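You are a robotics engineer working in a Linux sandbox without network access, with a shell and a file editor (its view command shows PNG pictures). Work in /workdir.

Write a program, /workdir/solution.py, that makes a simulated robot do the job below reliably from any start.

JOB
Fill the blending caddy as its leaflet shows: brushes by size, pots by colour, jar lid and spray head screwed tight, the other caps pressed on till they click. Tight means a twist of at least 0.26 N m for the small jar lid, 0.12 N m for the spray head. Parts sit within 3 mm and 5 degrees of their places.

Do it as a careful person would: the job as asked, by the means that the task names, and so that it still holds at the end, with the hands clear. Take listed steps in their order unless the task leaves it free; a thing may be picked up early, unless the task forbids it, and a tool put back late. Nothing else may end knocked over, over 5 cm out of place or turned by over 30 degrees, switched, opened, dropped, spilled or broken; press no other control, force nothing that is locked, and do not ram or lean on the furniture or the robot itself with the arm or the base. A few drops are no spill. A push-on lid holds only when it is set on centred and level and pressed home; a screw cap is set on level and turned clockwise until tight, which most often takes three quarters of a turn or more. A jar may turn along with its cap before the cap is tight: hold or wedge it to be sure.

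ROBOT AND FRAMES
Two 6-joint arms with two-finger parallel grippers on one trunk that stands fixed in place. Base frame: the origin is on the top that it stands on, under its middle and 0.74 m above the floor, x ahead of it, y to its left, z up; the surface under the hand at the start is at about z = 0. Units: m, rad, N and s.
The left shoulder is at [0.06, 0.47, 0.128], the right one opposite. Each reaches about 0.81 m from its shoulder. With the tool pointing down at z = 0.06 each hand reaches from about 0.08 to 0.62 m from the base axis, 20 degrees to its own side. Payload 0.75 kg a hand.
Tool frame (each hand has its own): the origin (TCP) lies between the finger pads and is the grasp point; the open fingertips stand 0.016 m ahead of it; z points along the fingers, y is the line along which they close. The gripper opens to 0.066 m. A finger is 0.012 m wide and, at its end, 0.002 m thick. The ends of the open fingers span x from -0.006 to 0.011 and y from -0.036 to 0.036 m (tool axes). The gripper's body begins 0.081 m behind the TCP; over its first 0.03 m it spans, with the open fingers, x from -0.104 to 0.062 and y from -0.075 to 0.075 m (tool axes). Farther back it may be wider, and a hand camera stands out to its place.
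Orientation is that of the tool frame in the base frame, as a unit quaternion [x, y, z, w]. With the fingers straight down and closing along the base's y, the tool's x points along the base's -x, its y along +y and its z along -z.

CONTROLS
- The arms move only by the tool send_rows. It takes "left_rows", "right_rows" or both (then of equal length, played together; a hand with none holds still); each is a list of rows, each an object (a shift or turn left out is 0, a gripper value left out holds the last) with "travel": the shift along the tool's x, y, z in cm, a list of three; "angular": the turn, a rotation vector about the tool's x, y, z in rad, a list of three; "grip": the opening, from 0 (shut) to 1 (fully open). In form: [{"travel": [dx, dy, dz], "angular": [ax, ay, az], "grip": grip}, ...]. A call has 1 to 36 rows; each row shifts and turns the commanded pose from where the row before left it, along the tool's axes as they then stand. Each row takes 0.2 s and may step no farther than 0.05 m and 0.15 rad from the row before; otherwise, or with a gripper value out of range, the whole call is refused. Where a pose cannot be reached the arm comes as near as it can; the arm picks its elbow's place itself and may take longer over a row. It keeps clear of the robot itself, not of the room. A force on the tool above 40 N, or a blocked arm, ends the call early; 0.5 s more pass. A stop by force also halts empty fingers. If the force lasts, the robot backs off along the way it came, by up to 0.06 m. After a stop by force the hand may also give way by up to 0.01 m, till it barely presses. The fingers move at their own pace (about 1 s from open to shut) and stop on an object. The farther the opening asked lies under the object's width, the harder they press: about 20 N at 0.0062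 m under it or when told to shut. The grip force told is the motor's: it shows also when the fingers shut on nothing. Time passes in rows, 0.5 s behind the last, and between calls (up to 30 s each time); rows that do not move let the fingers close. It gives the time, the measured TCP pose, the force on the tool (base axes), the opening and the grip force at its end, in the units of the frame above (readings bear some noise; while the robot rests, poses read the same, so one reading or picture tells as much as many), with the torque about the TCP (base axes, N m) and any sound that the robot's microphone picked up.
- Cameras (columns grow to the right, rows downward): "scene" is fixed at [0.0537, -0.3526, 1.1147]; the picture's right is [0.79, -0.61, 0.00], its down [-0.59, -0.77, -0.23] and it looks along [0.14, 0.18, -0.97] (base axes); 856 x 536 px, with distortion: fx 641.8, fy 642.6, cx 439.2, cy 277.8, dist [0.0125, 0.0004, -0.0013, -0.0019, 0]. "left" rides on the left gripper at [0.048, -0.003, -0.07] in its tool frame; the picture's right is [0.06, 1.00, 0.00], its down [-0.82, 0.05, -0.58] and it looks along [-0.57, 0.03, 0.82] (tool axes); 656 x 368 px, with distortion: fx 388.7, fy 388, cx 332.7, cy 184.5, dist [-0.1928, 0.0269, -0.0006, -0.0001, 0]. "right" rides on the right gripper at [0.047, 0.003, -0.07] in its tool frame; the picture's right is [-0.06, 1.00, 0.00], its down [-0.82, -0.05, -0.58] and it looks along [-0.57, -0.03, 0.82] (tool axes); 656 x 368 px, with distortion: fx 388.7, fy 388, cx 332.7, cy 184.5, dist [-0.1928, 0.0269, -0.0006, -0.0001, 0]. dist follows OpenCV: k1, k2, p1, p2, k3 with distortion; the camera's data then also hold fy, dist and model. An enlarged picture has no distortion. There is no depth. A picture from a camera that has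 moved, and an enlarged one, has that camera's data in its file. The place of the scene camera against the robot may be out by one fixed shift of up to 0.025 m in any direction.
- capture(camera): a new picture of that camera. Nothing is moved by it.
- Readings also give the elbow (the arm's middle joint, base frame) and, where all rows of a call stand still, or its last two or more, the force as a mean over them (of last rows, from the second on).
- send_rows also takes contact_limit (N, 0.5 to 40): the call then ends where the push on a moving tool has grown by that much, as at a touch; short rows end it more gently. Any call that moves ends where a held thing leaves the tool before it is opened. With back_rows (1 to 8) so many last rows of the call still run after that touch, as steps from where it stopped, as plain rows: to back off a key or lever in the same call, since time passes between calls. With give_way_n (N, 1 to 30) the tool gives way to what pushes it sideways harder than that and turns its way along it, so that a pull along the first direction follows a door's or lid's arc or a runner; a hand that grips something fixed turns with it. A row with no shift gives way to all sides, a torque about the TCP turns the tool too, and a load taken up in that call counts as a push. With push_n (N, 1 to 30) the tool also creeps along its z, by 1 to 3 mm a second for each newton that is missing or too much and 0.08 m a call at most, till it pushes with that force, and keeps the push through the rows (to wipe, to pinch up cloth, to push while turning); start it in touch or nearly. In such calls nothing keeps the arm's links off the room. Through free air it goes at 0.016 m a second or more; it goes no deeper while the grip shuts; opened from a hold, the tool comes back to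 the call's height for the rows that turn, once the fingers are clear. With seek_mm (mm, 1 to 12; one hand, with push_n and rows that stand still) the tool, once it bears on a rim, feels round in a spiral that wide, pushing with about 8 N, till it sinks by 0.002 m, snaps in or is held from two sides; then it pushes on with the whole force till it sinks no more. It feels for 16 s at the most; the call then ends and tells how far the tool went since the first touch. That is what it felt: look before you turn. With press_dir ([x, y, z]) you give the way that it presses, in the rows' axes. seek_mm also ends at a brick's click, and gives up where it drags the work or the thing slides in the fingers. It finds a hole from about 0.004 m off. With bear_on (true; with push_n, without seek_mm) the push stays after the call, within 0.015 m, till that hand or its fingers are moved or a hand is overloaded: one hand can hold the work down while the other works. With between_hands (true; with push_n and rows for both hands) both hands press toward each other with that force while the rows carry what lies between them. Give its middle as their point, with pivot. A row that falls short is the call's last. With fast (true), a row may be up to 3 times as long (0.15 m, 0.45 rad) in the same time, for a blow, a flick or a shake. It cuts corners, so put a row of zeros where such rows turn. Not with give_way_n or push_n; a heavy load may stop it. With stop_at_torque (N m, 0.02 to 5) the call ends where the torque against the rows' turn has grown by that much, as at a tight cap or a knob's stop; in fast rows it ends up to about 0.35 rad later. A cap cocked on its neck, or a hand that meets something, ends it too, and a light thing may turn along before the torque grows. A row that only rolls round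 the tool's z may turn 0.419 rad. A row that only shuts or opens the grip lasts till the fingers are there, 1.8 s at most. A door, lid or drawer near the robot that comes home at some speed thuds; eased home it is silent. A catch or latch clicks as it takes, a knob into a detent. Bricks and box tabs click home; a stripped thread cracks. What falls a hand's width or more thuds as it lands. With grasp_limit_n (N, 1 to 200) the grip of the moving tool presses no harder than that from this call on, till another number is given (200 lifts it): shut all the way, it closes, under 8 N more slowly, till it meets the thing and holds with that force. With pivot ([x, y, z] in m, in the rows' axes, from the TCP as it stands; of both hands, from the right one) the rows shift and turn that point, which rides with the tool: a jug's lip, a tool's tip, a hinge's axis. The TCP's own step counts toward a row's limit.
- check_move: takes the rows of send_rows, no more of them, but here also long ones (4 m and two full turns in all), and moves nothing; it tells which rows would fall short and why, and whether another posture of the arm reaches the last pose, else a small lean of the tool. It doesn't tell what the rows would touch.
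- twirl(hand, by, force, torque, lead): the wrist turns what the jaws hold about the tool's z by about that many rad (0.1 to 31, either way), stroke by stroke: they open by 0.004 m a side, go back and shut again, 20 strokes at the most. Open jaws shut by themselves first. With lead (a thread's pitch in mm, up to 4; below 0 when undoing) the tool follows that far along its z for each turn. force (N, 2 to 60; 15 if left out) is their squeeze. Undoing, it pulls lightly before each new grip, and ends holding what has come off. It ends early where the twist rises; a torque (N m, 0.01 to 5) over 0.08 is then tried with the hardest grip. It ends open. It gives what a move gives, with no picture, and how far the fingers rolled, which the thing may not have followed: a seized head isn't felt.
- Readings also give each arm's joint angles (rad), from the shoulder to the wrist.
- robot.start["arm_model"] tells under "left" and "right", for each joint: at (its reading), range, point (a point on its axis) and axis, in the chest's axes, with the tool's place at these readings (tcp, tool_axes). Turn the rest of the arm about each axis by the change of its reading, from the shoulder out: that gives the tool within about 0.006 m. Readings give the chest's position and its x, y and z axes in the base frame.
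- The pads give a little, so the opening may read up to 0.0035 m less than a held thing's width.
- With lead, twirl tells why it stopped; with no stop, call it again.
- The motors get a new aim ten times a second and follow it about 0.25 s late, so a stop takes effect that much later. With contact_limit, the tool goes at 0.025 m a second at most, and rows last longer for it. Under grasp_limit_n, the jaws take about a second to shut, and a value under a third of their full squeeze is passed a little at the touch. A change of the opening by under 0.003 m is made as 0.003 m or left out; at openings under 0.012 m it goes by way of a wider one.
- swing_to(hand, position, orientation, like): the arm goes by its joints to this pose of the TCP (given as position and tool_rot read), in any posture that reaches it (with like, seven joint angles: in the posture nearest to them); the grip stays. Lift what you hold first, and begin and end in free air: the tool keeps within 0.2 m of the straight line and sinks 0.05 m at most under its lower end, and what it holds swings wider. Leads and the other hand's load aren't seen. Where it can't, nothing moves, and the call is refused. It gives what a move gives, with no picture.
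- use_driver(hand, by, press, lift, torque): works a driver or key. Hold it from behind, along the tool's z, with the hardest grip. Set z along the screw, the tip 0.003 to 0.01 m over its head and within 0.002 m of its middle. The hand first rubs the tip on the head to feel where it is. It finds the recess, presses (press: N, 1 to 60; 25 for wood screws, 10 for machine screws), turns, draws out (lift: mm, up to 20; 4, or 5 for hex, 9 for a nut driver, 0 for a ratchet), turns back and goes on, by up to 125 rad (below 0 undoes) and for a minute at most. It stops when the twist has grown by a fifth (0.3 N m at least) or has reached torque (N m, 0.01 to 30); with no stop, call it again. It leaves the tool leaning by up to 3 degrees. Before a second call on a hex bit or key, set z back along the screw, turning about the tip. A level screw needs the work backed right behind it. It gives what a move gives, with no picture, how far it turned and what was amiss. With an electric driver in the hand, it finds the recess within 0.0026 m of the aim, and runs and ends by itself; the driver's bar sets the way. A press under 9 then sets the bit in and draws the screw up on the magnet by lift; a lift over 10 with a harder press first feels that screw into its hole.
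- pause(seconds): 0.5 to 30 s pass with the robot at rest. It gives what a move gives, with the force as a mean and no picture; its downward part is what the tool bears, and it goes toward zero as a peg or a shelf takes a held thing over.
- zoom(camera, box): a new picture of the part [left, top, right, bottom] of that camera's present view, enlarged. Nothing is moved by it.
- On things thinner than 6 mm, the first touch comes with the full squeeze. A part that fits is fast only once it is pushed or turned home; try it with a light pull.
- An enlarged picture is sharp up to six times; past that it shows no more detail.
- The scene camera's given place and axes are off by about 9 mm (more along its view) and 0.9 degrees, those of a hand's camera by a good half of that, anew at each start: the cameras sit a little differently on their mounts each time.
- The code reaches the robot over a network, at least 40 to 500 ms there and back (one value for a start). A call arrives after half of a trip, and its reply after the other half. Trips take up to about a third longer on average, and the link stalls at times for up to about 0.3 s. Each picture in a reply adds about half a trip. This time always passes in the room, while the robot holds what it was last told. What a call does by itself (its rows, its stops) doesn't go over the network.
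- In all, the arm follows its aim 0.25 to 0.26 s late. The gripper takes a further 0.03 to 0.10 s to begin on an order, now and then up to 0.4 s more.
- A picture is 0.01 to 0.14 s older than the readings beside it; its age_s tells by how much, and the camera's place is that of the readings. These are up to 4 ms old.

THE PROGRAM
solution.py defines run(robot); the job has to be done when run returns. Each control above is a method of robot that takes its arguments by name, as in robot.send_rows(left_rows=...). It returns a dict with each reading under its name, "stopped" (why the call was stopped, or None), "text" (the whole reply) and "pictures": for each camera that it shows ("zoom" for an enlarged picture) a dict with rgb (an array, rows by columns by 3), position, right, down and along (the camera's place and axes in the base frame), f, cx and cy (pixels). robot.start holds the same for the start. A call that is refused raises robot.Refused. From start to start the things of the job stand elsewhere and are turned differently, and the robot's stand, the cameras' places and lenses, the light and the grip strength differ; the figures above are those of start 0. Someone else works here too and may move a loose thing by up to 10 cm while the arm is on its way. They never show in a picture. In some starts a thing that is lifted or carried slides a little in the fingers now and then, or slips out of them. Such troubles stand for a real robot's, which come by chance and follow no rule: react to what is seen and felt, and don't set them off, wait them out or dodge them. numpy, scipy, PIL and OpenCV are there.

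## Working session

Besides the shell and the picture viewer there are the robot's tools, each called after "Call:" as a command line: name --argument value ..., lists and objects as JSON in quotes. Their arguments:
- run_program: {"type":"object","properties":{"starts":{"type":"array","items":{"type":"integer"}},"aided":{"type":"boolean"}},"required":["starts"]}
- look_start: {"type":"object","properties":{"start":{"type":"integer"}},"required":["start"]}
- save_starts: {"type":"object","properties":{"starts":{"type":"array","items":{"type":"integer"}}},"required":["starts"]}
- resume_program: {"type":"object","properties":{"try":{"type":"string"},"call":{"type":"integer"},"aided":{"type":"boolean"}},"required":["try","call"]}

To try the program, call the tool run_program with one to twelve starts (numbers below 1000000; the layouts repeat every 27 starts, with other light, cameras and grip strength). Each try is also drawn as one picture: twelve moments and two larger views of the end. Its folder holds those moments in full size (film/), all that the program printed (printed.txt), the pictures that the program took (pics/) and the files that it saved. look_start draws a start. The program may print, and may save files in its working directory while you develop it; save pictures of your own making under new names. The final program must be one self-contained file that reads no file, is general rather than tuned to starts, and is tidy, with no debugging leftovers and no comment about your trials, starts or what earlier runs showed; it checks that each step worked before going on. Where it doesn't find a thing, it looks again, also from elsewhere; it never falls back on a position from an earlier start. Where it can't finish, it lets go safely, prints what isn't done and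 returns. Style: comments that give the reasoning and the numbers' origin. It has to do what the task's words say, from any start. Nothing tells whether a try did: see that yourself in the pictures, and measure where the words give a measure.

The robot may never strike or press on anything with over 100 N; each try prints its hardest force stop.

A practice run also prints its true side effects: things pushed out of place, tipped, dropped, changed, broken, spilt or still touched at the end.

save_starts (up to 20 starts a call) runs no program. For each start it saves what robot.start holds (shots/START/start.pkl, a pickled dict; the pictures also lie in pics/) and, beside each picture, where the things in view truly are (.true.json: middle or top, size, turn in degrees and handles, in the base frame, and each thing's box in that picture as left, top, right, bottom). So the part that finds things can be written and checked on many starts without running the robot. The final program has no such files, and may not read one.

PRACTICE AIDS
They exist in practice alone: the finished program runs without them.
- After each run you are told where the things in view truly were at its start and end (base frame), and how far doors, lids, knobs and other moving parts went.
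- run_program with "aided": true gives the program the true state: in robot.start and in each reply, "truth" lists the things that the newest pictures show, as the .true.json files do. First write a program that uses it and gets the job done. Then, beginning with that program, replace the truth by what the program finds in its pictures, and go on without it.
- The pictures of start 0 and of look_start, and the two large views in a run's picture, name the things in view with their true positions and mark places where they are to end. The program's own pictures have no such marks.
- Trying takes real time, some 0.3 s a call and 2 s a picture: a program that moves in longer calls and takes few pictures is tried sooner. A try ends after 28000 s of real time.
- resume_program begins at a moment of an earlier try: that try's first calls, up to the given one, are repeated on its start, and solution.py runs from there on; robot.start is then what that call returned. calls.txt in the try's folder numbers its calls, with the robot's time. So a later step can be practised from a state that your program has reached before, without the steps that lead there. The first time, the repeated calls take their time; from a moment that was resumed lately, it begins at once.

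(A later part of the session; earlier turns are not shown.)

```bash
cd /workdir; cat src/50_space.py src/60_find.py src/65_relief.py
```

```text
# ------------------------------------------------------------------------------------------------
# Keeping clear of things
# ------------------------------------------------------------------------------------------------

def box_balls(low, high, pad):
    """Balls (x, y, z, radius) that stand for a box: large ones inside, small ones along its edges."""
    low, high = np.array(low), np.array(high)
    radius = (high - low).min() / 2
    inner = grid(*(np.linspace(a + radius, b - radius, int((b - a) / radius / 1.7 + 0.1)) for a, b in zip(low, high)))
    outer = grid(*(np.linspace(a, b, int((b - a) / 0.02) + 2) for a, b in zip(low, high)))
    outer = outer[np.sum((outer == low) | (outer == high), 1) >= 2]
    return np.vstack([np.c_[inner, np.full(len(inner), radius + pad)], np.c_[outer, np.full(len(outer), pad)]])


# The gripper in its tool frame, measured in pictures: slide rail, camera, motor, second camera.
GRIPPER_BODY = np.vstack([
    box_balls([-0.025, -0.075, -0.1], [0.042, 0.075, -0.073], 3 * MM),
    box_balls([0.03, -0.011, -0.092], [0.063, 0.011, -0.068], 3 * MM),
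    box_balls([-0.03, -0.03, -0.135], [0.03, 0.03, -0.1], 3 * MM),
    box_balls([-0.11, -0.024, -0.14], [-0.025, 0.024, -0.093], 4 * MM)])
WRIST_BALLS = np.array([[0, 0, z, 0.042] for z in (-0.15, -0.175, -0.2)])
FOREARM_BALLS = np.array([[0, 0, z, 0.042] for z in np.linspace(0, 0.27, 10)])
UPPER_ARM_BALLS = np.array([[0, 0, z, 0.05] for z in np.linspace(0.18, 0.3, 4)] + [[0.06, 0, 0.3, 0.055]])
FAR = 0.03    # more room than this is no better


def finger_balls(opening):
    balls = []
    for z in (0.016, 0.009, 0.001, -0.008, -0.018, -0.029, -0.041, -0.053, -0.065):
        low, high, inner, outer = finger_section(z, opening)
        pad = 0.3 * MM + 0.03 * (0.016 - z)
        balls += [[x, side * y, z, pad] for side in (-1, 1) for y in (inner, outer)
                  for x in np.linspace(low, high, 2 if z > -0.005 else 4)]
    return np.array(balls)


def arm_solids(arm):
    """An arm as an obstacle for the other one."""
    frames = arm.base @ link_frames(arm.angles)
    shoulder, elbow, wrist, tool = frames[1, :3, 3], frames[2, :3, 3], frames[4, :3, 3], frames[6]
    reach = arm.opening / 2
    return [rod(shoulder, elbow, 0.07), rod(elbow, wrist, 0.045), rod(wrist, spot(tool, -0.1 * Z), 0.045),
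            box(tool, [-0.025, -0.075, -0.1], [0.063, 0.075, -0.068]),
            box(tool, [-0.11, -0.024, -0.14], [0, 0.024, -0.093])] + [
        box(tool, [low, -reach - width, z - 0.021], [high, reach + width, z])
        for z in (0.016, -0.005, -0.026, -0.047)
        for low, high, _, width in [finger_section(z - 0.021, 0)]]


class Space:
    """The room that an arm has, with its fingers at some opening and perhaps a part in them.

    cargo are balls in the tool frame. upright is the direction in the tool frame that has to keep
    pointing up, for things that could spill.
    """

    def __init__(self, arm, solids, opening, cargo=np.zeros((0, 4)), upright=None):
        self.arm, self.solids, self.upright = arm, solids, upright
        self.hand = np.vstack([GRIPPER_BODY, cargo, finger_balls(opening), WRIST_BALLS])
        self.bulky = len(GRIPPER_BODY) + len(cargo)
        self.radii = np.r_[self.hand[:, 3], FOREARM_BALLS[:, 3], UPPER_ARM_BALLS[:, 3]]

    def room(self, angles, floor=True):
        """The least distance to any obstacle for each set of angles; negative if it collides or is NaN.

        Without floor, the table only counts where it is hit: low grasps have to come close to it.
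        """
        flat = np.reshape(angles, (-1, 6))
        room = np.full(len(flat), -1.0)
        usable = np.flatnonzero(self.arm.in_range(flat))
        for first in range(0, len(usable), 500):
            room[usable[first:first + 500]] = self.measure(flat[usable[first:first + 500]], floor)
        return room.reshape(np.shape(angles)[:-1])

    def measure(self, angles, floor):
        frames = self.arm.base @ link_frames(angles)
        balls = np.concatenate([moved(frames[:, 6], self.hand[:, :3]), moved(frames[:, 3], FOREARM_BALLS[:, :3]),
                                moved(frames[:, 1], UPPER_ARM_BALLS[:, :3])], 1)
        gaps = balls[..., 2] - self.radii
        if not floor:
            gaps = np.where(gaps > 0, FAR, gaps)
        # The hand and its cargo against the arm's own forearm, a rod 0.03 m in radius.
        own = moved(inverse(frames[:, 3]) @ frames[:, 6], self.hand[:self.bulky, :3])
        own[..., 2] -= np.clip(own[..., 2], 0, FOREARM - 0.03)
        own = (length(own) - 0.03 - self.radii[:self.bulky]).min(1)
        low, high = (balls - self.radii[:, None]).min(1) - FAR, (balls + self.radii[:, None]).max(1) + FAR
        for solid in self.solids:
            near = np.flatnonzero(np.all((high > solid.low) & (low < solid.high), 1))
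            if len(near):
                reach = self.radii[:, None] + FAR
                which, ball = np.nonzero(np.all((balls[near] + reach > solid.low) & (balls[near] - reach < solid.high), 2))
                which = near[which]
                gaps[which, ball] = np.minimum(gaps[which, ball], solid.distance(balls[which, ball]) - self.radii[ball])
        return np.minimum(gaps.min(1), np.where(own > 0, FAR, own))

    def levelled(self, path):
        """The nearest postures with the cargo upright."""
        if self.upright is None:
            return path
        tools = self.arm.tool_at(path)
        return self.arm.angles_for(about(tools[..., :3, 3], swing(tools[..., :3, :3] @ self.upright, Z)) @ tools)

    def route(self, start, goal, margin=0.012):
        """Legs of a way through free air. Near its two ends it needs no more room than they have."""
        ends = np.array([start, goal])
        end_places, end_room = self.arm.tool_at(ends)[:, :3, 3], self.room(ends)

        def leg(a, b):
            path = np.linspace(a, b, int(span(a, b) / 0.008) + 2)
            path[1:-1] = self.levelled(path[1:-1]) if len(path) > 2 else path[1:-1]
            if not abs(np.diff(path, axis=0)).max() < 0.25:
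                return None
            away = length(self.arm.tool_at(path)[:, None, :3, 3] - end_places)
            needed = np.minimum(margin, (end_room - 1.5 * MM + 0.1 * away).min(1))
            clear = np.all(self.room(path[::5]) >= needed[::5]) and np.all(self.room(path) >= needed)
            return path if clear else None

        def straightened(stops):
            legs, at = [], 0
            while at < len(stops) - 1:
                for to in range(len(stops) - 1, at, -1):
                    path = leg(stops[at], stops[to])
                    if path is not None:
                        break
                else:
                    return None
                legs.append(path)
                at = to
            return legs

        # Straight, or over the top: both ends raised to one height.
        for height in np.arange(end_places[:, 2].min(), 0.46, 0.04):
            lift = shift(np.maximum(height - end_places[:, 2:], 0) * Z)
            raised = self.arm.angles_for(lift @ self.arm.tool_at(ends))
            legs = straightened([start, *raised[self.room(raised) > margin], goal])
            if legs:
                return legs
        # Else two trees of random stops grow toward each other.
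        rng = np.random.default_rng(0)
        trees = [[[start]], [[goal]]]
        for attempt in range(1500):
            mine, other = trees[attempt % 2], trees[1 - attempt % 2]
            stop = start + (goal - start) * rng.uniform(-0.1, 1.1, 6) + rng.normal(size=6) * rng.uniform(0.1, 0.9)
            branch = min(mine, key=lambda stops: span(stops[-1], stop))
            stop = self.levelled(branch[-1] + (stop - branch[-1]) * min(1, 0.3 / span(branch[-1], stop)))
            if self.room(stop) < 0 or leg(branch[-1], stop) is None:
                continue
            mine.append(branch + [stop])
            meet = min(other, key=lambda stops: span(stops[-1], stop))
            if leg(stop, meet[-1]) is not None:
                stops = mine[-1] + meet[::-1]
                legs = straightened(stops[::-1] if attempt % 2 else stops)
                if legs:
                    return legs
        raise Trouble(f'no free way for the {self.arm.name} arm')


# ------------------------------------------------------------------------------------------------
# Finding things in the survey pictures
# ------------------------------------------------------------------------------------------------

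TABLE = (-0.1, -0.8), (0.7, 0.38)    # the part of the table that the hands can reach


def table_colour(views):
    """The commonest of the brighter colours in some pictures: that of the bare table."""
    colours = np.vstack([view.rgb[::4, ::4][view.fingers[::4, ::4] == 0] for view in views]) + 1.0
    colours = colours[colours.sum(1) > np.median(colours.sum(1))]
    logs = np.log(colours)
    centre = np.median(logs, 0)
    for _ in range(6):
        off = logs - centre
        centre = logs[(abs(off.mean(1)) < 0.25) & (off.std(1) < 0.04)].mean(0)
    return np.exp(centre)


def edge_directions(image, seen, blur=0.8):
    """The direction across edges as cosine and sine of twice its angle, scaled to 1 for any clear edge."""
    logs = cv2.GaussianBlur(np.log(image + 20), (0, 0), blur)
    gx, gy = (cv2.Sobel(logs, cv2.CV_32F, dx, 1 - dx) / 8 for dx in (0, 1))
    seen = cv2.erode(seen.astype(np.float32), np.ones((7, 7), np.uint8))
    xx, yy, xy = (gx * gx).mean(2), (gy * gy).mean(2), (gx * gy).mean(2)
    # A soft shadow changes as fast all round; an edge stands out from what is beside it.
    power = xx + yy + 1e-9
    scale = 2 * seen * np.maximum(1 - cv2.GaussianBlur(power, (0, 0), 2.5) / power, 0) / (power + 0.012 ** 2)
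    return (xx - yy) * scale, 2 * xy * scale, seen


def ring_scores(directions, radius, width):
    """At each cell, the share of a circle round it that lies on an edge, and the share in sight."""
    offsets = np.arange(-int(radius + 2 * width + 1), int(radius + 2 * width + 1) + 1)
    x, y = np.meshgrid(offsets, offsets, indexing='ij')
    ring = np.exp(-0.5 * ((np.hypot(x, y) - radius) / width) ** 2)
    ring, angle = ring / ring.sum(), 2 * np.arctan2(y, x)
    cosine, sine, seen = (cv2.filter2D(layer, -1, ring * factor, borderType=cv2.BORDER_CONSTANT)
                          for layer, factor in zip(directions, (np.cos(angle), np.sin(angle), 1)))
    return cosine + sine, seen


def search_caddy(view):
    """The pose on the table at which the caddy's twelve holes match a picture best, and the match."""
    plan = Plan(*TABLE, 2 * MM)
    directions = edge_directions(*plan.redraw(view, CADDY.TOP))
    holes = np.array(list(CADDY.HOLES.values()))
    rings = {radius: np.pad(ring_scores(directions, radius / plan.step, 1.2)[0], 80) for radius in set(holes[:, 2])}
    best = 0, np.eye(4)
    for yaw in np.arange(0, 360, 2) * DEG:
        cells = np.rint(moved(turn(2, yaw), holes) / plan.step).astype(int) + 80
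        score = sum(rings[radius][i:i + plan.shape[0], j:j + plan.shape[1]]
                    for (i, j, _), radius in zip(cells, holes[:, 2]))
        cell = np.unravel_index(score.argmax(), plan.shape)
        if score[cell] > best[0]:
            best = score[cell], shift([*plan.cells[cell], 0]) @ turn(2, yaw)
    return best


def sight_caddy(view, pose, slack):
    """The caddy's pose as one picture shows it, if the camera's aim is off by up to slack (rad)."""
    steps = np.arange(-slack, slack + 1e-6, 0.012)
    tries = view.pose @ twist(grid(steps, steps, [-slack / 3, 0, slack / 3], [0], [0], [0])) @ inverse(view.pose) @ pose
    pose = tries[score_poses(view, CADDY.outline, tries, 3).argmax()]
    fit = Fit([view], CADDY, pose, np.r_[[0.1] * 3, [0.03] * 3], (10, 7, 5, 3, 2, 1.5))
    return fit if fit.count > 90 and fit.share > 0.6 else None


class Sighting:
    """The caddy's pose in the frame of a camera, with weights that say how sure each direction is."""

    def __init__(self, view, fit):
        self.arm, self.readings = view.arm, view.readings
        self.mount = inverse(view.arm.stated_tool(view.readings)) @ view.stated
        self.caddy = inverse(view.pose) @ fit.pose
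        carry = untwist(self.caddy @ twist(np.eye(6) * 1e-6) @ inverse(self.caddy)).T / 1e-6
        # The arm repeats a posture to about 0.5 mrad and 0.15 mm.
        covariance = carry @ fit.covariance @ carry.T + np.diag(np.r_[[5e-4] * 3, [1.5e-4] * 3] ** 2)
        self.weights = np.linalg.cholesky(np.linalg.inv(covariance)).T


def adjust(arms, sightings, caddy):
    """Calibrate the arms so that all sightings show the caddy at one place, flat on the table."""
    count = len(Arm.SPREAD)
    stacks = [[np.array([getattr(one, name) for one in sightings if one.arm is arm])
               for name in ('readings', 'mount', 'caddy', 'weights')] for arm in arms]

    def misses(values):
        pose = caddy @ twist(np.r_[0, 0, values[:3], 0])
        found = []
        for arm, errors, (readings, mounts, seen, weights) in zip(arms, values[3:].reshape(-1, count), stacks):
            arm.calibrate(errors)
            found.append(errors / Arm.SPREAD)
            if len(readings):
                cameras = arm.tool_at(arm.true_angles(readings)) @ mounts @ arm.mount_error
                found.append((weights @ untwist(inverse(cameras) @ pose @ inverse(seen))[..., None]).ravel())
        return np.concatenate(found)

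    values = np.concatenate([np.zeros(3)] + [arm.errors for arm in arms])
    for loss in ('linear', 'soft_l1'):
        values = least_squares(misses, values, x_scale=0.01, loss=loss, f_scale=2, max_nfev=15).x
    return caddy @ twist(np.r_[0, 0, values[:3], 0]), misses(values)


class Relief:
    """What some pictures agree on, level by level over a piece of the table.

    Redrawn on the level that it lies on, an edge falls at the same place in all pictures, and on
    any other level it is smeared out. So a shape is where its edges meet edges on their own levels.
    """

    STEP, LEVEL, MARGIN = 2.5 * MM, 6 * MM, 60    # the margin, in cells, holds half the longest part
    DIRECTIONS = 8

    def __init__(self, views, low, high):
        self.views, self.plan = views, Plan(low, high, self.STEP)
        self.levels, self.sheets = {}, []
        for view in views:
            # Out to 50 degrees from plumb, in cells fine enough for the dip tube.
            reach = 1.2 * view.eye[2]
            fine = Plan(view.eye[:2] - reach, view.eye[:2] + reach, self.STEP / 2)
            image, seen = fine.redraw(view, 0)
            cosine, sine, seen = edge_directions(image, seen, 0.6)
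            weight = np.maximum(1 - (length(fine.cells - view.eye[:2]) / reach) ** 2, 0) * 0.3 / view.eye[2]
            logs = np.log(image / 170 + 0.01)
            bare = (logs.std(2) < 0.045) & (abs(logs.mean(2)) < 0.45)
            sheet = np.dstack([cosine, sine, bare * seen, seen]) * weight[..., None]
            self.sheets.append((view.eye, fine, cv2.GaussianBlur(sheet.astype(np.float32), (0, 0), 1.0)))

    def fused(self, height):
        """Edge direction (two layers) and the share of pictures that show the table's colour."""
        total = 0
        for eye, fine, sheet in self.sheets:
            # From one level to another, a picture only grows or shrinks about the camera's foot.
            scale = eye[2] / (eye[2] - height)
            corner = (eye[:2] + scale * (self.plan.low - eye[:2]) - fine.low) / fine.step
            warp = np.c_[np.eye(2) * scale * self.STEP / fine.step, corner[::-1]]
            total = total + cv2.warpAffine(sheet, warp, self.plan.shape[::-1], flags=cv2.INTER_LINEAR | cv2.WARP_INVERSE_MAP)
        return total[..., :3] / (total[..., 3:] + 0.3)

    def level(self, index):
        """For each direction, how much of an edge runs that way in each cell."""
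        if index not in self.levels:
            angles = 2 * np.pi * np.arange(self.DIRECTIONS) / self.DIRECTIONS
            ways = -np.stack([np.cos(angles), np.sin(angles)]).astype(np.float32)
            layers = np.moveaxis(self.fused(index * self.LEVEL)[..., :2] @ ways, 2, 0)
            self.levels[index] = np.pad(layers, [(0, 0), (self.MARGIN,) * 2, (self.MARGIN,) * 2])
        return self.levels[index]

    def votes(self, shape, attitude):
        """For each cell, how well the edges of a shape match if it is there."""
        edges = shape.edges(spot(inverse(attitude), Z))
        points, along = moved(attitude, edges.points), edges.along @ attitude[:3, :3].T
        level = np.flatnonzero(abs(along[:, 2]) < 0.6)
        level = level[np.linspace(0, len(level) - 1, min(len(level), 70)).astype(int)]
        cells = np.rint(points[level] / [self.STEP, self.STEP, self.LEVEL]).astype(int) + [self.MARGIN, self.MARGIN, 0]
        ways = np.rint(heading(along[level]) / np.pi * self.DIRECTIONS).astype(int) % self.DIRECTIONS
        total = np.zeros(self.plan.shape, np.float32)
        for (i, j, index), way in zip(cells, ways):
            total += self.level(index)[way, i:i + total.shape[0], j:j + total.shape[1]]
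        return total / len(level)

    def guesses(self, shape, attitudes, allowed, count):
        """The best matching poses of a shape in the allowed cells, with their votes."""
        best, which = np.zeros(self.plan.shape, np.float32), np.zeros(self.plan.shape, int)
        for index, attitude in enumerate(attitudes):
            votes = self.votes(shape, attitude)
            which[votes > best] = index
            best = np.maximum(best, votes)
        best *= allowed & (best == cv2.dilate(best, np.ones((9, 9), np.uint8)))
        cells = zip(*np.unravel_index(np.argsort(-best, None)[:count], best.shape))
        return [(best[cell], shift([*self.plan.cells[cell], 0]) @ attitudes[which[cell]]) for cell in cells if best[cell] > 0]


def corners_of(shape, pose):
    return moved(pose, np.vstack([solid.corners for solid in shape.bulk]))


def best_views(views, shape, pose, count):
    """The pictures that show the most of a shape, and from nearest."""
    corners = corners_of(shape, pose)
    shown = np.array([np.mean(view.shows(view.pixels(corners)[0])) for view in views])
    worth = shown ** 2 / length(np.array([view.eye for view in views]) - corners.mean(0))
    return [views[index] for index in np.argsort(-worth)[:count] if shown[index] > 0.4]


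def resting_freedom(shape, pose):
    """The frame and the spread for fitting a thing that rests on something."""
    tilt = 0.002 if pose[2, 2] > 0.99 else 0.02
    return shift(spot(pose, (shape.bottom + shape.top) / 2 * Z)), [tilt, tilt, 1.5 * MM / shape.reach, 3 * MM, 3 * MM, 1.2 * MM]


def colours_at(views, points):
    """The colours that pictures show at points, as logarithms relative to the bare table."""
    found = [sample(view.smooth(0.7), pixels)[view.shows(pixels)] for view in views for pixels in [view.pixels(points)[0]]]
    return np.log(np.vstack(found) / 170 + 0.03)
```

```bash
cd /workdir; cat src/70_cell.py; cat tmp/t5.py tmp/ortho.py; cat dev/e11.py
```

```text
# ------------------------------------------------------------------------------------------------
# The workplace: both arms, what is known about the table, and ways to look at it
# ------------------------------------------------------------------------------------------------

DOWN = turn(1, np.pi)    # fingers down, closing along y, the camera on the side of the shoulder


class Workplace:
    def __init__(self, robot):
        self.robot = robot
        self.left, self.right = self.arms = Arm(robot, 'left'), Arm(robot, 'right')
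        self.caddy = None
        self.wall = -0.615      # y of the wall on the right, at its nearest until it has been seen
        self.leaflet = None
        self.parts = leaflet_parts()
        self.clutter = None     # whatever else stands on the table
        self.views = []         # the survey pictures
        self.sightings = []
        self.random = np.random.default_rng(0)

    def other(self, arm):
        return self.left if arm is self.right else self.right

    def furniture(self):
        """The fixed things in the arms' way. The towel rail belongs to the wall; the rest to the robot."""
        world = np.eye(4)
        solids = [box(world, [-1, -1.5, -1], [1.5, self.wall, 1]), box(world, [0.7, -1.5, -1], [1.5, 1.5, 1]),
                  rod([0.005, self.wall + 0.064, 0.366], [-0.5, self.wall + 0.064, 0.366], 0.008),
                  rod([0, 0, 0], [0, 0, 0.06], 0.05), rod([0, 0, 0.03], [-0.15, 0, 0.55], 0.025),
                  rod([-0.11, 0, 0.56], [-0.11, 0, 0.78], 0.09), box(world, [0.53, 0.36, 0], [0.7, 0.9, 0.26])]
        for arm in self.arms:
            solids += [box(arm.shoulder, [-0.2, -0.11, -0.128], [0.11, 0.11, -0.06]),
                       Solid(arm.shoulder, [0.07, 0.07, 0.05], True)]
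        if self.leaflet is None:
            solids.append(box(shift([0.46, 0, 0]) @ turn(1, 38 * DEG), [0, -0.8, 0], [0.2, -0.05, 0.32]))
        return solids

    def things(self, *without):
        """The caddy and the parts that stand or lie somewhere."""
        solids = [solid.at(self.caddy) for solid in CADDY.bulk] if CADDY not in without else []
        return solids + [solid for part in self.parts.values() if part not in without for solid in part.solids()]

    def obstacles(self, arm, *without):
        solids = self.furniture() + arm_solids(self.other(arm))
        if self.clutter is None:
            # Until the parts are found, the whole table counts as covered up to the tallest of them.
            return solids + [box(np.eye(4), [-0.1, -0.8, 0], [0.7, 0.8, 0.115])]
        return solids + self.clutter + self.things(*without)

    def space(self, arm, opening=None, without=(), part=None, grasp=None):
        """The room for an arm with what it holds, or with a part that it is going to hold."""
        part, grasp = (arm.held, arm.grasp) if part is None else (part, grasp)
        solids = self.obstacles(arm, part, *without)
        if part is None:
            return Space(arm, solids, arm.opening if opening is None else opening)
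        cargo = np.vstack([solid.at(grasp).balls() for solid in part.shape.bulk])
        stands = part.shape in (POT, JAR, BOTTLE, CUP, BRIDGE) and abs(arm.tool[2, :3] @ grasp[:3, 2] if part.pose is None else part.pose[2, 2]) > 0.9
        return Space(arm, solids, part.shape.width, cargo, grasp[:3, 2] if stands else None)

    @contextlib.contextmanager
    def imagined(self, poses=(), parked=None):
        """For planning: some parts elsewhere, or an arm out of the way."""
        poses = dict(poses)
        before = {part: part.pose for part in poses}, parked and parked.readings
        for part, pose in poses.items():
            part.pose = pose
        if parked:
            parked.readings = self.parking(parked) - parked.offsets
        try:
            yield
        finally:
            for part, pose in before[0].items():
                part.pose = pose
            if parked:
                parked.readings = before[1]

    def go(self, arm, angles, opening=None):
        """Take an arm through free air to a posture."""
        widest = max(arm.opening, opening or 0)
        margin = 0.025 if self.clutter is None else 0.012    # more before the arms are calibrated
        arm.follow(*self.space(arm, widest).route(arm.angles, angles, margin), opening=opening)

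    def parking(self, arm):
        """Out of the other arm's way, in front of its own shoulder."""
        return arm.angles_for(shift([0.34, 0.48 if arm is self.left else -0.46, 0.34]) @ DOWN)

    def park(self, arm):
        if span(arm.angles, self.parking(arm)) > 0.05:
            self.go(arm, self.parking(arm))

    def picture(self, arm):
        return View(self.robot.capture(camera=arm.name)['pictures'][arm.name], arm)

    def close_up(self, arm, points):
        """An enlarged picture round these points."""
        arm.lens.pose = arm.tool @ arm.mount
        pixels, size = arm.lens.pixels(points)[0], arm.lens.size
        half = size / 2 * np.clip((np.ptp(pixels, axis=0) / size).max() * 1.1, 1 / 6, 1)
        middle = np.clip((pixels.min(0) + pixels.max(0)) / 2, half, size - half)
        frame = np.rint(np.r_[middle - half, middle + half]).astype(int).tolist()
        return View(self.robot.zoom(camera=arm.name, box=frame)['pictures']['zoom'], arm)

    def viewpoints(self, arm, targets, distances, tilts):
        """Random free postures that aim the arm's camera at one of some points, from within a range
        of distances and of tilts from plumb (deg)."""
        distance, tilt, side, roll = self.random.uniform([distances[0], tilts[0], 0, 0],
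                                                         [distances[1], tilts[1], 360, 360], (4000, 4)).T
        cameras = (shift(self.random.choice(targets, len(side))) @ turn(2, side * DEG) @ turn(1, np.pi - tilt * DEG)
                   @ turn(2, roll * DEG) @ shift(-distance[:, None] * Z))
        angles = arm.angles_for(cameras @ inverse(arm.mount))
        with self.imagined(parked=self.other(arm)):
            free = self.space(arm, FULL_OPENING).room(angles) > 0.028
        return angles[free & (arm.ease(angles) > 0.3) & (cameras[:, 0, 3] > 0)]

    def tour(self, arm, postures):
        """Pictures from these postures, the nearest first. Open fingers hide the least."""
        postures = list(postures)
        if postures:
            self.park(self.other(arm))
        while postures:
            self.go(arm, postures.pop(np.argmin(span(np.array(postures), arm.angles))), FULL_OPENING)
            yield self.picture(arm)

    def look_over(self, places, count, distances):
        """Pictures that together show these places as often and as closely as so many can."""
        pools = [self.viewpoints(arm, places, distances, (0, 45)) for arm in self.arms]
        worth = []
        for arm, pool in zip(self.arms, pools):
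            cameras = arm.tool_at(pool) @ arm.mount
            arm.lens.pose = np.eye(4)
            rays = cameras[:, None, :3, 3] - places
            shown = arm.lens.shows(arm.lens.pixels(moved(inverse(cameras), places))[0])
            worth.append(shown * np.minimum(distances[0] * rays[..., 2] / length(rays) ** 2, 0.8))
        postures, worth, need, chosen = np.vstack(pools), np.vstack(worth), np.ones(len(places)), []
        for _ in range(min(count, len(postures))):
            chosen.append(np.argmax(worth @ need))
            need *= 1 - 0.8 * worth[chosen[-1]]
            worth[span(postures, postures[chosen[-1]]) < 0.06] = 0
        chosen = np.array(chosen, int)
        tours = {self.left: chosen[chosen < len(pools[0])], self.right: chosen[chosen >= len(pools[0])]}
        return [view for arm, indices in tours.items() for view in self.tour(arm, postures[indices])]

    def survey(self):
        """Pictures of the whole table from above, leaving out where the arms and the leaflet stand."""
        places = grid(*(np.arange(low + 0.04, high, 0.04) for low, high in zip(*TABLE)), [0])
        x, y, _ = places.T
        self.views = self.look_over(places[((x > 0.16) | (abs(y) < 0.36)) & ((x < 0.56) | (y > -0.3))], 24, (0.3, 0.42))
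        for arm in self.arms:
            arm.white = table_colour([view for view in self.views if view.arm is arm])

    def calibrate(self):
        """Look at the caddy from many postures of each arm, and work out how the readings are off."""
        guesses = sorted(((*search_caddy(view), view) for view in self.views), key=lambda guess: -guess[0])
        for _, self.caddy, view in guesses:
            if self.note(view, 0.036):
                break
        else:
            raise Trouble('the caddy is not in sight')
        others = [other for other in self.views if other is not view]
        for arm, count in ((self.right, 11), (self.left, 7)):
            pool = self.viewpoints(arm, self.caddy[None, :3, 3], (0.21, 0.3), (0, 48))
            # Postures as unlike each other as can be.
            chosen = [pool[np.argmin(span(pool, arm.angles))]]
            while len(chosen) < count:
                apart = length((pool[:, None] - np.array(chosen)) * [2, 1.5, 1.5, 1, 1.5, 0.5]).min(1)
                chosen.append(pool[apart.argmax()])
            for view in self.tour(arm, chosen):
                self.views.append(view)
                self.note(view, 0.144 if sum(one.arm is arm for one in self.sightings) < 3 else 0.048)
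        for view in others:
            view.place()
            self.note(view, 0.024)
        for view in self.views:
            view.place()

    def note(self, view, slack):
        """Add a picture to the calibration if it shows the caddy, with the camera's aim off by up to slack."""
        fit = sight_caddy(view, self.caddy, slack)
        if fit is not None:
            self.sightings.append(Sighting(view, fit))
            self.caddy, self.misses = adjust(self.arms, self.sightings, self.caddy)
        return fit is not None


from ortho import *
names={'rinse cup':'cup','small retarder jar':'jar','small mist bottle':'bottle','brush bridge':'bridge'}
for c in 'white teal blue purple'.split(): names[c+' paint pot']=c+' pot'; names[c+' pot lid']=c+' lid'
for c in BRUSHES: names[c+' blending brush']=c+' brush'
def spin(step,full=360): return turn(2,np.arange(0,full,step)*DEG)
I=np.eye(4)[None]
LB=lambda s: shift(.0195*Z)@turn(1,np.pi/2+.026)@turn(2,np.pi/2)@shift(-s.top/2*Z)
SP=shift([0,0,.0178])@turn(1,103*DEG)
K=[('block',BLOCK,spin(6,90),4,(50,50)),('bridge',BRIDGE,spin(1.5),4,(5,5)),('pot',POT,I,7,(40,43)),('lid',POT_LID,I,7,(9,11)),('jlid',JAR_LID,I,6,(9,11)),('cup',CUP,I,3,(20,60)),('bottle',BOTTLE,I,6,(15,50)),('jar',JAR,I,4,(15,50)),
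 ('over',OVERCAP,spin(8,180)@shift([-.016,0,.011])@turn(1,np.pi/2),10,(8,24)),('spray',SPRAY_HEAD,spin(6)@SP,10,(4,40))]+[(c,s,spin(2)@LB(s),6,(40,140)) for c,s in BRUSHES.items()]
res={}
for n in map(int,sys.argv[2:]):
    w,T=load(n); t=time.time(); R=Relief(w.views,*TABLE)
    cad=CADDY.bulk[0].at(w.caddy); cells=np.dstack([R.plan.cells,np.full(R.plan.shape,.01)]); allowed=cad.distance(cells)>.005
    tr={names[k]:np.array(v['centre']) for k,v in T.items() if k in names}; off=w.caddy[:3,3]-np.array(T['blending caddy']['centre']); rows=[]
    for nm,s,att,cnt,(z0,z1) in K:
        for vote,p in R.guesses(s,att,allowed,cnt):
            vs=best_views(w.views,s,p,4)
            if not vs: continue
            fr,sp=resting_freedom(s,p); f=Fit(vs,s,p,sp,(7,4,3,2),frame=fr)
            sh=[Fit([v],s,f.pose,np.array(sp)*.4,(3,2),frame=fr).share for v in vs]
            core=np.array([[x,y,z] for z in np.linspace(z0,z1,6) for x,y in ((0,0),(3,0),(-3,0))])*MM if nm!='block' else s.core
            c=colours_at(best_views(w.views,s,f.pose,8) or vs,moved(f.pose,core)); mid=spot(f.pose,(s.top+s.bottom)/2*Z)
            near=min(tr,key=lambda k:length((tr[k]+off-mid)[:2])); d=length((tr[near]+off-mid)[:2])
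            rows.append(dict(kind=nm,vote=float(vote),share=f.share,per=sh,col=c,pose=f.pose,mid=mid,near=near if d<.012 else '',d=d))
    res[n]=rows; print(n,round(time.time()-t),end='; ',flush=True)
pickle.dump(res,open(sys.argv[1],'wb'))
import sys; sys.path.insert(0,'/workdir/dev')
from lib import *
def load(n):
    d=undump(f'/workdir/data/{n}.pkl'); w=d['w']; w.random=np.random.default_rng(1); return w,d['truth']
def ortho(w,low,high,step,h):
    plan=Plan(low,high,step); ims=[]; 
    for v in w.views:
        im,seen=plan.redraw(v,h); rays=v.eye-np.dstack([plan.cells,np.full(plan.shape,h)])
        ims.append((im,seen*(rays[...,2]/length(rays))**8/length(rays)**2))
    wt=np.array([i[1] for i in ims]); best=wt.argmax(0); im=np.take_along_axis(np.array([i[0] for i in ims]),best[None,...,None],0)[0]
    return (np.clip(im/215,0,1)**.8*255).astype(np.uint8)[::-1,::-1]
if __name__=='__main__':
    import mont; out=[]
    for n in map(int,sys.argv[1:]):
        w,T=load(n); im=ortho(w,(.2,-.40),(.7,.1),.0014,.02)[:,:,::-1].copy(); cv2.putText(im,str(n),(3,20),0,.7,(0,0,255),2); out.append(im)
    mont.mont(out,'/workdir/tmp/a.jpg',5)

def run(robot):
    robot = Spy(robot); T = {}
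    def keep(r):
        t = r.get('truth', []); t = t['things'] if isinstance(t, dict) else t
        for x in t: T[x['name']] = {k: v for k, v in x.items() if k != 'box'}
    keep(robot.start)
    w = Job(robot); pic = w.picture
    def picture(arm):
        v = pic(arm); keep(robot.last); return v
    w.picture = picture
    try:
        w.survey(); w.calibrate(); print(robot.stamp(), len(w.sightings), 'rms', np.sqrt(np.mean(w.misses ** 2)).round(2), untwist(w.caddy))
    except Exception: traceback.print_exc()
    del w.picture, w.random
    dump('w.pkl', dict(w=w, truth=T, calls=robot.calls))
```

```bash
cd /workdir; cat src/80_hands.py src/90_job.py | head -430
```

```text
# ------------------------------------------------------------------------------------------------
# Taking a part and putting it in its place
# ------------------------------------------------------------------------------------------------

BACK_OFF = 55 * MM      # from here the hand camera shows a part whole, between the open fingers
LIFT = 35 * MM          # how far a part is raised over the table or its top gate before it travels
RESTING = 3.3 * MM      # a hand that lags this far behind its command presses with some 5 N
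GAP = 7 * MM            # between each open finger and the part


def open_width(shape):
    return min(shape.width + 2 * GAP, FULL_OPENING)


def lean_of(tools):
    return np.arccos(np.clip(-tools[..., 2, 2], -1, 1))


def pinched(grasp, hold):
    """The fingers push a part to their middle and square to them; it can only slide and swing."""
    slip = untwist(shift(-PAD) @ grasp @ hold @ shift(PAD)) * [0, 1, 0, 1, 0, 1]
    return shift(PAD) @ twist(slip) @ shift(-PAD) @ inverse(hold)


class Hands(Workplace):

    def access(self, arm, part, tools, lift):
        """How good it is to take or leave a part at each tool pose (under 0: impossible), and the
        postures there: backed off along the fingers, at the part, and raised."""
        stations = np.stack([tools @ shift(-BACK_OFF * Z), tools @ shift(-BACK_OFF / 2 * Z), tools,
                             shift(lift / 2 * Z) @ tools, shift(lift * Z) @ tools], -3)
        angles = arm.angles_for(stations)
        angles[~(abs(np.diff(angles, axis=-2)).max((-2, -1)) < 0.45)] = np.nan
        space = Space(arm, self.obstacles(arm, part), open_width(part.shape))
        room = space.room(angles, floor=False).min(-1)
        merit = (2 + np.minimum(room / 0.012, 1) + np.minimum(room / 0.004, 1) + 0.5 * arm.ease(angles).min(-1)
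                 - 0.5 * lean_of(tools) ** 2)
        return np.where(room > MM, merit, -9), angles[..., ::2, :]

    def plan_move(self, arm, part, goal, lift):
        """The best tool pose to take a part at, such that the same hold can put it at the goal."""
        grips = turn(2, part.shape.spins) @ part.shape.holds[:, None]
        take, here = self.access(arm, part, part.pose @ grips, LIFT)
        leave, there = self.access(arm, part, goal @ grips, lift)
        if part.tight and lift > LIFT:
            # A screw cap needs room to be turned both ways from there.
            stroke = sum(np.cumprod([np.roll(leave > 0, way * step, 1) for step in (1, 2, 3, 4)], 0).sum(0) for way in (-1, 1))
            leave = np.where((leave > 0) & (stroke > 1), leave + 0.4 * stroke, -9)
        # A hold is worth more if the camera sees the part's lower end in it.
        arm.lens.pose = arm.mount
        rows = arm.lens.pixels(spot(inverse(part.shape.holds), part.shape.bottom * Z))[0][:, 1]
        seen = abs(rows / arm.lens.size[1] - 0.5) < 0.45
        merit = (take[:, :, None] + leave[:, None] + 1.5 * seen[:, None, None] - 0.3 * span(here[:, :, None, 0], arm.angles)
                 - 0.8 * span(here[:, :, None, 2], there[:, None, :, 2]))
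        merit = np.where((take[:, :, None] > 0) & (leave[:, None] > 0), merit, 0)
        for index in np.argsort(-merit, None)[:3]:
            hold, first, second = np.unravel_index(index, merit.shape)
            if merit[hold, first, second] <= 0:
                break
            space = self.space(arm, part=part, grasp=inverse(grips[hold, first]))
            try:
                space.route(here[hold, first, 2], there[hold, second, 2])
                return merit[hold, first, second], grips[hold, first]
            except Trouble:
                continue
        return 0, None

    def sight_part(self, views, part):
        """Measure a loose part afresh. It rests on something, so its height and tilt are nearly known."""
        shape, stands = part.shape, part.pose[2, 2] > 0.99
        middle = shift(spot(part.pose, (shape.bottom + shape.top) / 2 * Z))
        tilt = 0.002 if stands else 0.02
        slides = np.arange(-12, 13, 1.5) * MM
        yaws = [0] if stands and shape is not BRIDGE else slides[::2] / shape.reach
        return fit_around(views, shape, part.pose, middle, grid([0], [0], yaws, slides, slides, [0]),
                          [tilt, tilt, 1.5 * MM / shape.reach, 3 * MM, 3 * MM, 1.2 * MM],
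                          [solid.corners for solid in self.things(part, CADDY)])

    def pick(self, arm, part, grip):
        """Take a part with the tool at this pose in the part's frame, and raise it."""
        shape = part.shape
        if len(shape.spins) > 2:
            # A round part has no front, so its y may as well be the line that the fingers close along.
            spin = turn(2, heading(grip[:3, 1]) - np.pi / 2)
            part.pose, grip = part.pose @ spin, inverse(spin) @ grip
        self.go(arm, arm.angles_for(part.pose @ grip @ shift(-BACK_OFF * Z)), open_width(shape))
        fit = self.sight_part([self.picture(arm)], part)
        self.log('pick', part, fit, part.pose)
        part.pose = fit.pose
        tool = part.pose @ grip
        arm.follow(arm.line(tool @ shift(-0.03 * Z), tool @ shift(-9 * MM * Z)), speed=0.7)
        for back in (6, 3, 0, 0, 0):
            arm.guide(tool @ shift(-back * MM * Z))
            if not back and length((arm.tool - tool)[:3, 3]) < 1.3 * MM:
                break
        arm.grip(0)
        print('   closed', arm.opening, (inverse(tool) @ arm.tool)[:3, 3] * 1e3)
        if not shape.width - 5 * MM < arm.opening < shape.width + 2 * MM:
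            raise Trouble(f'the fingers closed to {arm.opening / MM:.0f} mm on the {part.name}')
        arm.held, arm.hold, arm.grasp = part, grip, pinched(inverse(arm.tool) @ part.pose, grip)
        part.pose, part.seated = None, False
        arm.follow(arm.line(shift(LIFT * Z) @ arm.tool), speed=0.6)

    def sight_held(self, arm, view):
        """Measure how a part sits in the fingers. It may have slid or swung, but not toward a finger."""
        shape = arm.held.shape
        if shape is OVERCAP:
            shape = Squeezed(shape, min((arm.opening + 0.5 * MM) / shape.width, 1))
        slides = np.arange(-9, 10, 1.5) * MM
        fit = fit_around([view], shape, view.tool @ pinched(arm.grasp, arm.hold), view.tool @ shift(PAD),
                         grid([0], np.arange(-24, 25, 2) * DEG, [0], slides, [0], slides),
                         [0.02, 0.04, 0.015, MM, 0.4 * MM, MM])
        self.log('held ' + arm.held.name, shape, fit, view.tool @ arm.grasp)
        arm.grasp = inverse(view.tool) @ fit.pose

    def sight_caddy(self, arm, view):
        """Measure the caddy from where the hand is, which also takes out what calibration left."""
        solids = self.things(CADDY) + ([solid.at(view.tool @ arm.grasp) for solid in arm.held.shape.bulk] if arm.held else [])
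        fit = Fit([view], CADDY, self.caddy, [1e-4, 1e-4, 0.004, 1.2 * MM, 1.2 * MM, 0.4 * MM], (6, 4, 3, 2),
                  blockers=[solid.corners for solid in solids], frame=shift(view.tool[:3, 3] * [1, 1, 0]))
        self.log('caddy', CADDY, fit, self.caddy)
        if fit.count < 35:
            return
        for part in self.parts.values():
            if part.seated:
                part.pose = fit.pose @ inverse(self.caddy) @ part.pose
        self.caddy = fit.pose

    def tool_for(self, arm, goal):
        """The tool pose, nearest to the present one, at which the held part is at the goal."""
        shape, now = arm.held.shape, arm.tool @ arm.grasp
        if len(shape.spins) > 2:
            goal = shift(goal[:3, 3] - now[:3, 3]) @ about(now[:3, 3], swing(now[:3, 2], goal[:3, 2])) @ now
        else:
            goals = goal @ turn(2, shape.spins)
            goal = goals[np.argmax(goals[:, :3, 0] @ now[:3, 0])]
        return goal @ inverse(arm.grasp)

    def carry(self, arm, goal, lift):
        """Bring the held part to a height over its goal."""
        part = arm.held
        for hold in (inverse(arm.grasp), arm.hold):
            merit, angles = self.access(arm, part, goal @ turn(2, part.shape.spins) @ hold, lift)
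            if merit.max() > 0:
                break
        else:
            raise Trouble(f'the {part.name} cannot be put down as it is held')
        self.go(arm, angles[np.nanargmax(merit - 0.8 * span(angles[:, 2], arm.angles)), 2])

    def descend(self, arm, tool, touch, passed=-np.inf):
        """Lower the held part in short steps, till it has passed a height over its goal or rests
        on something, which it may from the height touch on. It tells how high it has stayed."""
        start = arm.tool[2, 3] - tool[2, 3]
        if start > touch + 12 * MM:
            start = touch + 8 * MM
            arm.follow(arm.line(shift(start * Z) @ tool), speed=0.5, free=False)
        for height in np.arange(start - 2 * MM, min(start, touch) - 24 * MM, -2 * MM):
            lag = arm.guide(shift(height * Z) @ tool, touching=height < touch)
            print(f'   at {height * 1e3:.1f}: lag {lag * 1e3:.1f}', ((arm.tool - tool) @ arm.grasp)[:2, 3] * 1e3, arm.force)
            if height + lag < passed:
                break
            if height < touch and lag > RESTING:
                arm.guide(shift((height + lag) * Z) @ tool, touching=True)
                break
        return height + lag

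    def release(self, arm):
        part = arm.held
        part.pose = arm.tool @ arm.grasp
        arm.grip(open_width(part.shape))
        arm.held = None
        arm.follow(arm.line(arm.tool @ shift(-BACK_OFF * Z)), speed=0.7)

    def choose(self, part, goal, lift):
        """The arm and the grip for taking a part straight to a goal."""
        for arm in (self.right, self.left):
            with self.imagined(parked=self.other(arm)):
                _, grip = self.plan_move(arm, part, goal, lift)
            if grip is not None:
                return arm, grip
        return None, None

    def seat_of(self, part):
        return self.caddy @ part.seat

    def later(self, part):
        """Where the parts before this one will be when its turn has come."""
        earlier = itertools.takewhile(lambda other: other is not part, self.parts.values())
        return {other: self.seat_of(other) for other in earlier if not other.seated}

    def stopovers(self, part):
        """Poses on free parts of the table, the most promising first."""
        with self.imagined(self.later(part)):
            solids = self.furniture() + self.clutter + self.things(part)
        solids += self.things(part)
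        places = grid(np.arange(0.04, 0.56, 0.01), np.arange(-0.5, 0.2, 0.01), [0])
        free = np.min([solid.distance(places + 0.01 * Z) for solid in solids], 0) - part.shape.radius
        tall = np.min([solid.distance(places + 0.15 * Z) for solid in solids], 0)
        reach = [length(places - arm.shoulder[:3, 3]) for arm in self.arms]
        nearer = np.argmin([length(part.pose[:3, 3] - arm.shoulder[:3, 3]) for arm in self.arms])
        merit = (np.minimum(free, 0.05) + 0.3 * np.minimum(tall, 0.16) - 0.2 * np.maximum(reach[1] - 0.5, 0)
                 - 0.2 * np.maximum(reach[nearer] - 0.52, 0) - np.maximum(0.27 - reach[1], 0))
        merit[free < (0.045 if part.shape is SPRAY_HEAD else 0.012)] = -9
        for _ in range(8):
            best = merit.argmax()
            if merit[best] > -9:
                merit[length(places - places[best]) < 0.04] = -9
                yield from shift(places[best]) @ part.shape.rests

    def relay(self, part):
        """Move a part to a place from which it can be taken to its seat when its turn has come."""
        for stop in self.stopovers(part):
            with self.imagined({**self.later(part), part: stop}):
                onward, _ = self.choose(part, self.seat_of(part), part.gates[0] + LIFT)
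            arm, grip = self.choose(part, stop, LIFT) if onward else (None, None)
            if arm:
                break
        else:
            raise Trouble(f'no way to bring the {part.name} within reach')
        print('relay', part.name, arm.name, stop[:3, 3])
        self.park(self.other(arm))
        self.pick(arm, part, grip)
        self.carry(arm, stop, LIFT)
        self.sight_held(arm, self.picture(arm))
        self.descend(arm, self.tool_for(arm, stop), 2 * MM)
        self.release(arm)

    def fetch(self, part):
        """Bring a part over its seat. It gives the arm that holds it."""
        lift = part.gates[0] + LIFT
        arm, grip = self.choose(part, self.seat_of(part), lift)
        if arm is None:
            self.relay(part)
            arm, grip = self.choose(part, self.seat_of(part), lift)
        print('fetch', part.name, arm.name, 'lean', round(lean_of(grip) / DEG) * -np.sign(grip[2, 0]))
        self.park(self.other(arm))
        self.pick(arm, part, grip)
        self.carry(arm, self.seat_of(part), lift)
        return arm

    def aim(self, arm):
        view = self.picture(arm)
        self.sight_held(arm, view)
        self.sight_caddy(arm, view)
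        return self.tool_for(arm, self.seat_of(arm.held))


# ------------------------------------------------------------------------------------------------
# The job
# ------------------------------------------------------------------------------------------------

FOOT_HOLD = 4 * MM * Z     # the TCP on a vessel's axis when the fingertips reach 20 mm up from its foot
ROLL = 130 * DEG           # one stroke of the wrist


# Where to try next, around the aim, if a part has landed on a rim. Holes are 1 mm wider than parts.
NUDGES = np.vstack([0 * Z, 0 * Z, 1.3 * MM * circle(5)[[0, 2, 4, 1, 3]], 2.6 * MM * circle(7)[[0, 3, 6, 2, 5, 1, 4]]])


class Job(Hands):

    def insert(self, arm):
        """Lower the held part through its gates till it rests. It gives the tool pose for the seat."""
        part = arm.held
        slender = isinstance(part.shape, Brush)
        early, late = (4 * MM, 7 * MM) if slender else (MM, 3 * MM)
        for nudge in NUDGES[:4]:
            tool = shift(nudge) @ self.aim(arm)
            if all(self.descend(arm, tool, gate + early, gate - late) < gate - late for gate in part.gates[:-1]):
                height = self.descend(arm, tool, part.gates[-1] + early)
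                print('   rests at', height)
                if part.rest < height < part.gates[-1] + 3 * MM and not slender:
                    # It is caught on the rim. Feeling round overshoots about as far as it had to go.
                    arm.seek()
                    tool = shift((arm.tool - tool)[:3, 3] * [0.5, 0.5, 0]) @ tool
                    height = self.descend(arm, tool, arm.tool[2, 3] - tool[2, 3])
                    print('   rests now at', height)
                if height < part.rest:
                    return tool
            print('BLOCKED')
            arm.follow(arm.line(shift((part.gates[0] + LIFT) * Z) @ tool), speed=0.5)
        raise Trouble(f'the {part.name} does not go in')

    def press(self, arm, tool):
        """Push a cap home, harder and harder. It tells whether the click was heard."""
        for force in (10, 15, 20, 25, 30):
            lag = arm.guide(tool, touching=True, load=np.r_[-force * Z, 0, 0, 0])
            print('   press', force, lag, arm.force, arm.opening, extra(arm))
            clicked = 'snap' in arm.text or 'click' in arm.text
            if clicked:
                break
        arm.guide(shift(lag * Z) @ tool, touching=True)
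        return clicked

    def run_down(self, arm, vessel):
        """Screw a cap down on a vessel in its well, pressing lightly, stroke by stroke."""
        cap, base = arm.held, arm.tool
        centre = (base @ arm.grasp)[:3, 3]
        turns = np.arange(-24, 25) * 5 * DEG
        angles = arm.angles_for(about(centre, turn(2, turns)) @ base)
        free = Space(arm, self.obstacles(arm, cap, vessel), cap.shape.width + 10 * MM).room(angles) > 4 * MM
        smooth = abs(np.diff(angles, axis=0)).max(1) < 0.3
        first = 24 + int(np.cumprod(free[25:] & smooth[24:]).sum())
        last = 24 - int(np.cumprod(free[23::-1] & smooth[23::-1]).sum())
        print('   arc', turns[first] / DEG, turns[last] / DEG)
        at, turned, sunk = 24, 0, 0

        def poses(indices):
            return shift(sunk * Z) @ about(centre, turn(2, turns[indices])) @ base

        def regrip(index):
            arm.grip(cap.shape.width + 10 * MM)
            arm.follow(arm.line(*poses(np.linspace(last, index, index - last + 2).astype(int))))
            arm.guide(poses(index))
            arm.guide(poses(index))
            arm.grip(0)

        for _ in range(10):
            arm.follow(arm.line(*poses(np.arange(at, last - 1, -1))), speed=0.5, free=False, load=np.r_[-7 * Z, 0, 0, 0])
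            turned += turns[at] - turns[last]
            sunk = arm.tool[2, 3] - base[2, 3]
            print(f'   {turned / DEG:.0f}: z {(arm.tool @ arm.grasp)[2, 3] * 1e3:.1f}', arm.force, arm.moment, extra(arm))
            arm.guide(poses(last), touching=True)
            if turned > 330 * DEG:
                break
            at = first
            regrip(at)
        regrip(24)

    def screw(self, arm, vessel):
        """From here on the cap and its vessel are one part, in the hand and still to be tightened."""
        cap = arm.held
        self.run_down(arm, vessel)
        vessel.shape, vessel.slack = CAPPED[cap.shape], cap.tight
        lower = shift(-vessel.shape.height * Z)
        arm.held, arm.hold, arm.grasp = vessel, inverse(lower) @ arm.hold, arm.grasp @ lower
        vessel.pose, vessel.seated = None, False
        del self.parts[cap.name]
        arm.follow(arm.line(shift((vessel.gates[0] + LIFT) * Z) @ arm.tool), speed=0.5)
        self.sight_held(arm, self.picture(arm))

    def meeting(self, arm, helper):
        """Postures in which one hand holds a vessel about level and the other is ready to take its foot."""
        side = np.sign(helper.shoulder[1, 3])
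        x, y, z, yaw, tilt, spin = grid([0.3, 0.36, 0.42], [-0.04, 0.04], [0.26, 0.33], [-20, 0, 20],
                                        [80, 90, 100], np.arange(12) * 30).T
        vessels = shift(np.c_[x, y, z]) @ turn(2, yaw * DEG) @ turn(0, side * tilt * DEG) @ turn(2, spin * DEG)
        holding = arm.angles_for(vessels @ inverse(arm.grasp))
        # The helper's wrist rolls round the vessel's axis, so any roll will do: its middle one is taken.
        ready = solve_angles(inverse(helper.base) @ vessels @ shift(FOOT_HOLD - BACK_OFF * Z))
        ready[:, 5] = -ROLL / 2
        with self.imagined(parked=helper):
            room = self.space(arm).room(holding)
        with self.imagined(parked=arm):
            stroke = ready[:, None] + np.linspace(0, ROLL, 5)[:, None] * np.eye(6)[5]
            room = np.minimum(room, self.space(helper, FULL_OPENING).room(stroke).min(1))
        merit = np.where(room > 0.015, arm.ease(holding) + helper.ease(ready) + np.minimum(ready[:, 4], 0.8)
                         - 0.5 * span(holding, arm.angles), -9)
        best = merit.argmax()
        if merit[best] == -9:
            raise Trouble('no room for the hands to meet')
        return holding[best], ready[best]

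    def centre_on_foot(self, helper, vessel, pose):
        """Look at the vessel's foot and put the open fingers round it, along its axis."""
        fit = Fit([self.picture(helper)], vessel.shape, pose, [0.004, 0.004, 1e-4, 3 * MM, 3 * MM, 2 * MM],
                  (25, 14, 9, 5, 3, 2))
        self.log('foot', vessel, fit, pose)
        pose, now = fit.pose if fit.share > 0.4 else pose, helper.tool
        tool = shift(spot(pose, FOOT_HOLD) - now[:3, 3]) @ about(now[:3, 3], swing(now[:3, 2], pose[:3, 2])) @ now
        tool = tool @ shift(-MM * X)    # a little toward the middle of the pads
        if length((tool - now)[:3, 3]) > 0.02:
            helper.follow(helper.line(tool @ shift(-0.03 * Z), tool @ shift(-6 * MM * Z)), speed=0.7)
            helper.guide(tool @ shift(-3 * MM * Z))
        helper.guide(tool)
        helper.guide(tool)
        return pose

    def twist_tight(self, arm, helper):
        """Roll the held vessel against its cap in steps. It tells the greatest lasting twist.

        The moment read includes the wrist's friction, which is measured with open fingers first.
        A running thread bumps every 30 degrees, so only a twist that lasts that long counts.
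        """
        vessel, lasting = arm.held, [0]
        pose = self.centre_on_foot(helper, vessel, arm.tool @ arm.grasp)
        for _ in range(6):
            pose = self.centre_on_foot(helper, vessel, pose)
            friction = np.mean([helper.roll(0.06) for _ in range(3)][1:])
            helper.grip(0)
            if abs(helper.opening - vessel.shape.foot) > 5 * MM:
                raise Trouble(f'the {helper.name} hand missed the foot of the {vessel.name}')
            twists, done = [0, 0], False
            while helper.readings[5] < ROLL / 2 and not done:
                twists.append(helper.roll(0.13) - friction)
                lasting.append(max(np.median(twists[-4:]), min(twists[-2:]) - 0.05))
                # From about 0.15 N m over the twist asked, the cap rolls out of the other hand.
                done = lasting[-1] > vessel.slack + 0.09 or np.sum(np.array(lasting) > vessel.slack + 0.04) > 5
            print('   twist', round(friction, 2), np.round(twists[2:], 2), helper.opening, [l for l in extra(helper) if 'heard' in l])
            helper.roll(-0.03)
            helper.grip(FULL_OPENING)
            if done:
                break
            helper.roll(-ROLL / 2 - helper.readings[5])
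        return max(lasting)

    def tighten(self, arm):
        """A vessel turns along in its well long before its cap is tight, so the other hand takes it."""
        helper, vessel = self.other(arm), arm.held
        holding, ready = self.meeting(arm, helper)
        self.go(arm, holding)
        self.go(helper, ready, FULL_OPENING)
        reached = self.twist_tight(arm, helper)
        helper.follow(helper.line(helper.tool @ shift(-BACK_OFF * Z)), speed=0.7)
        self.park(helper)
        # The twist read is up to a fifth too high.
        if reached < 1.2 * vessel.slack:
            raise Trouble(f'the cap of the {vessel.name} does not get tight')
        vessel.slack = 0
```

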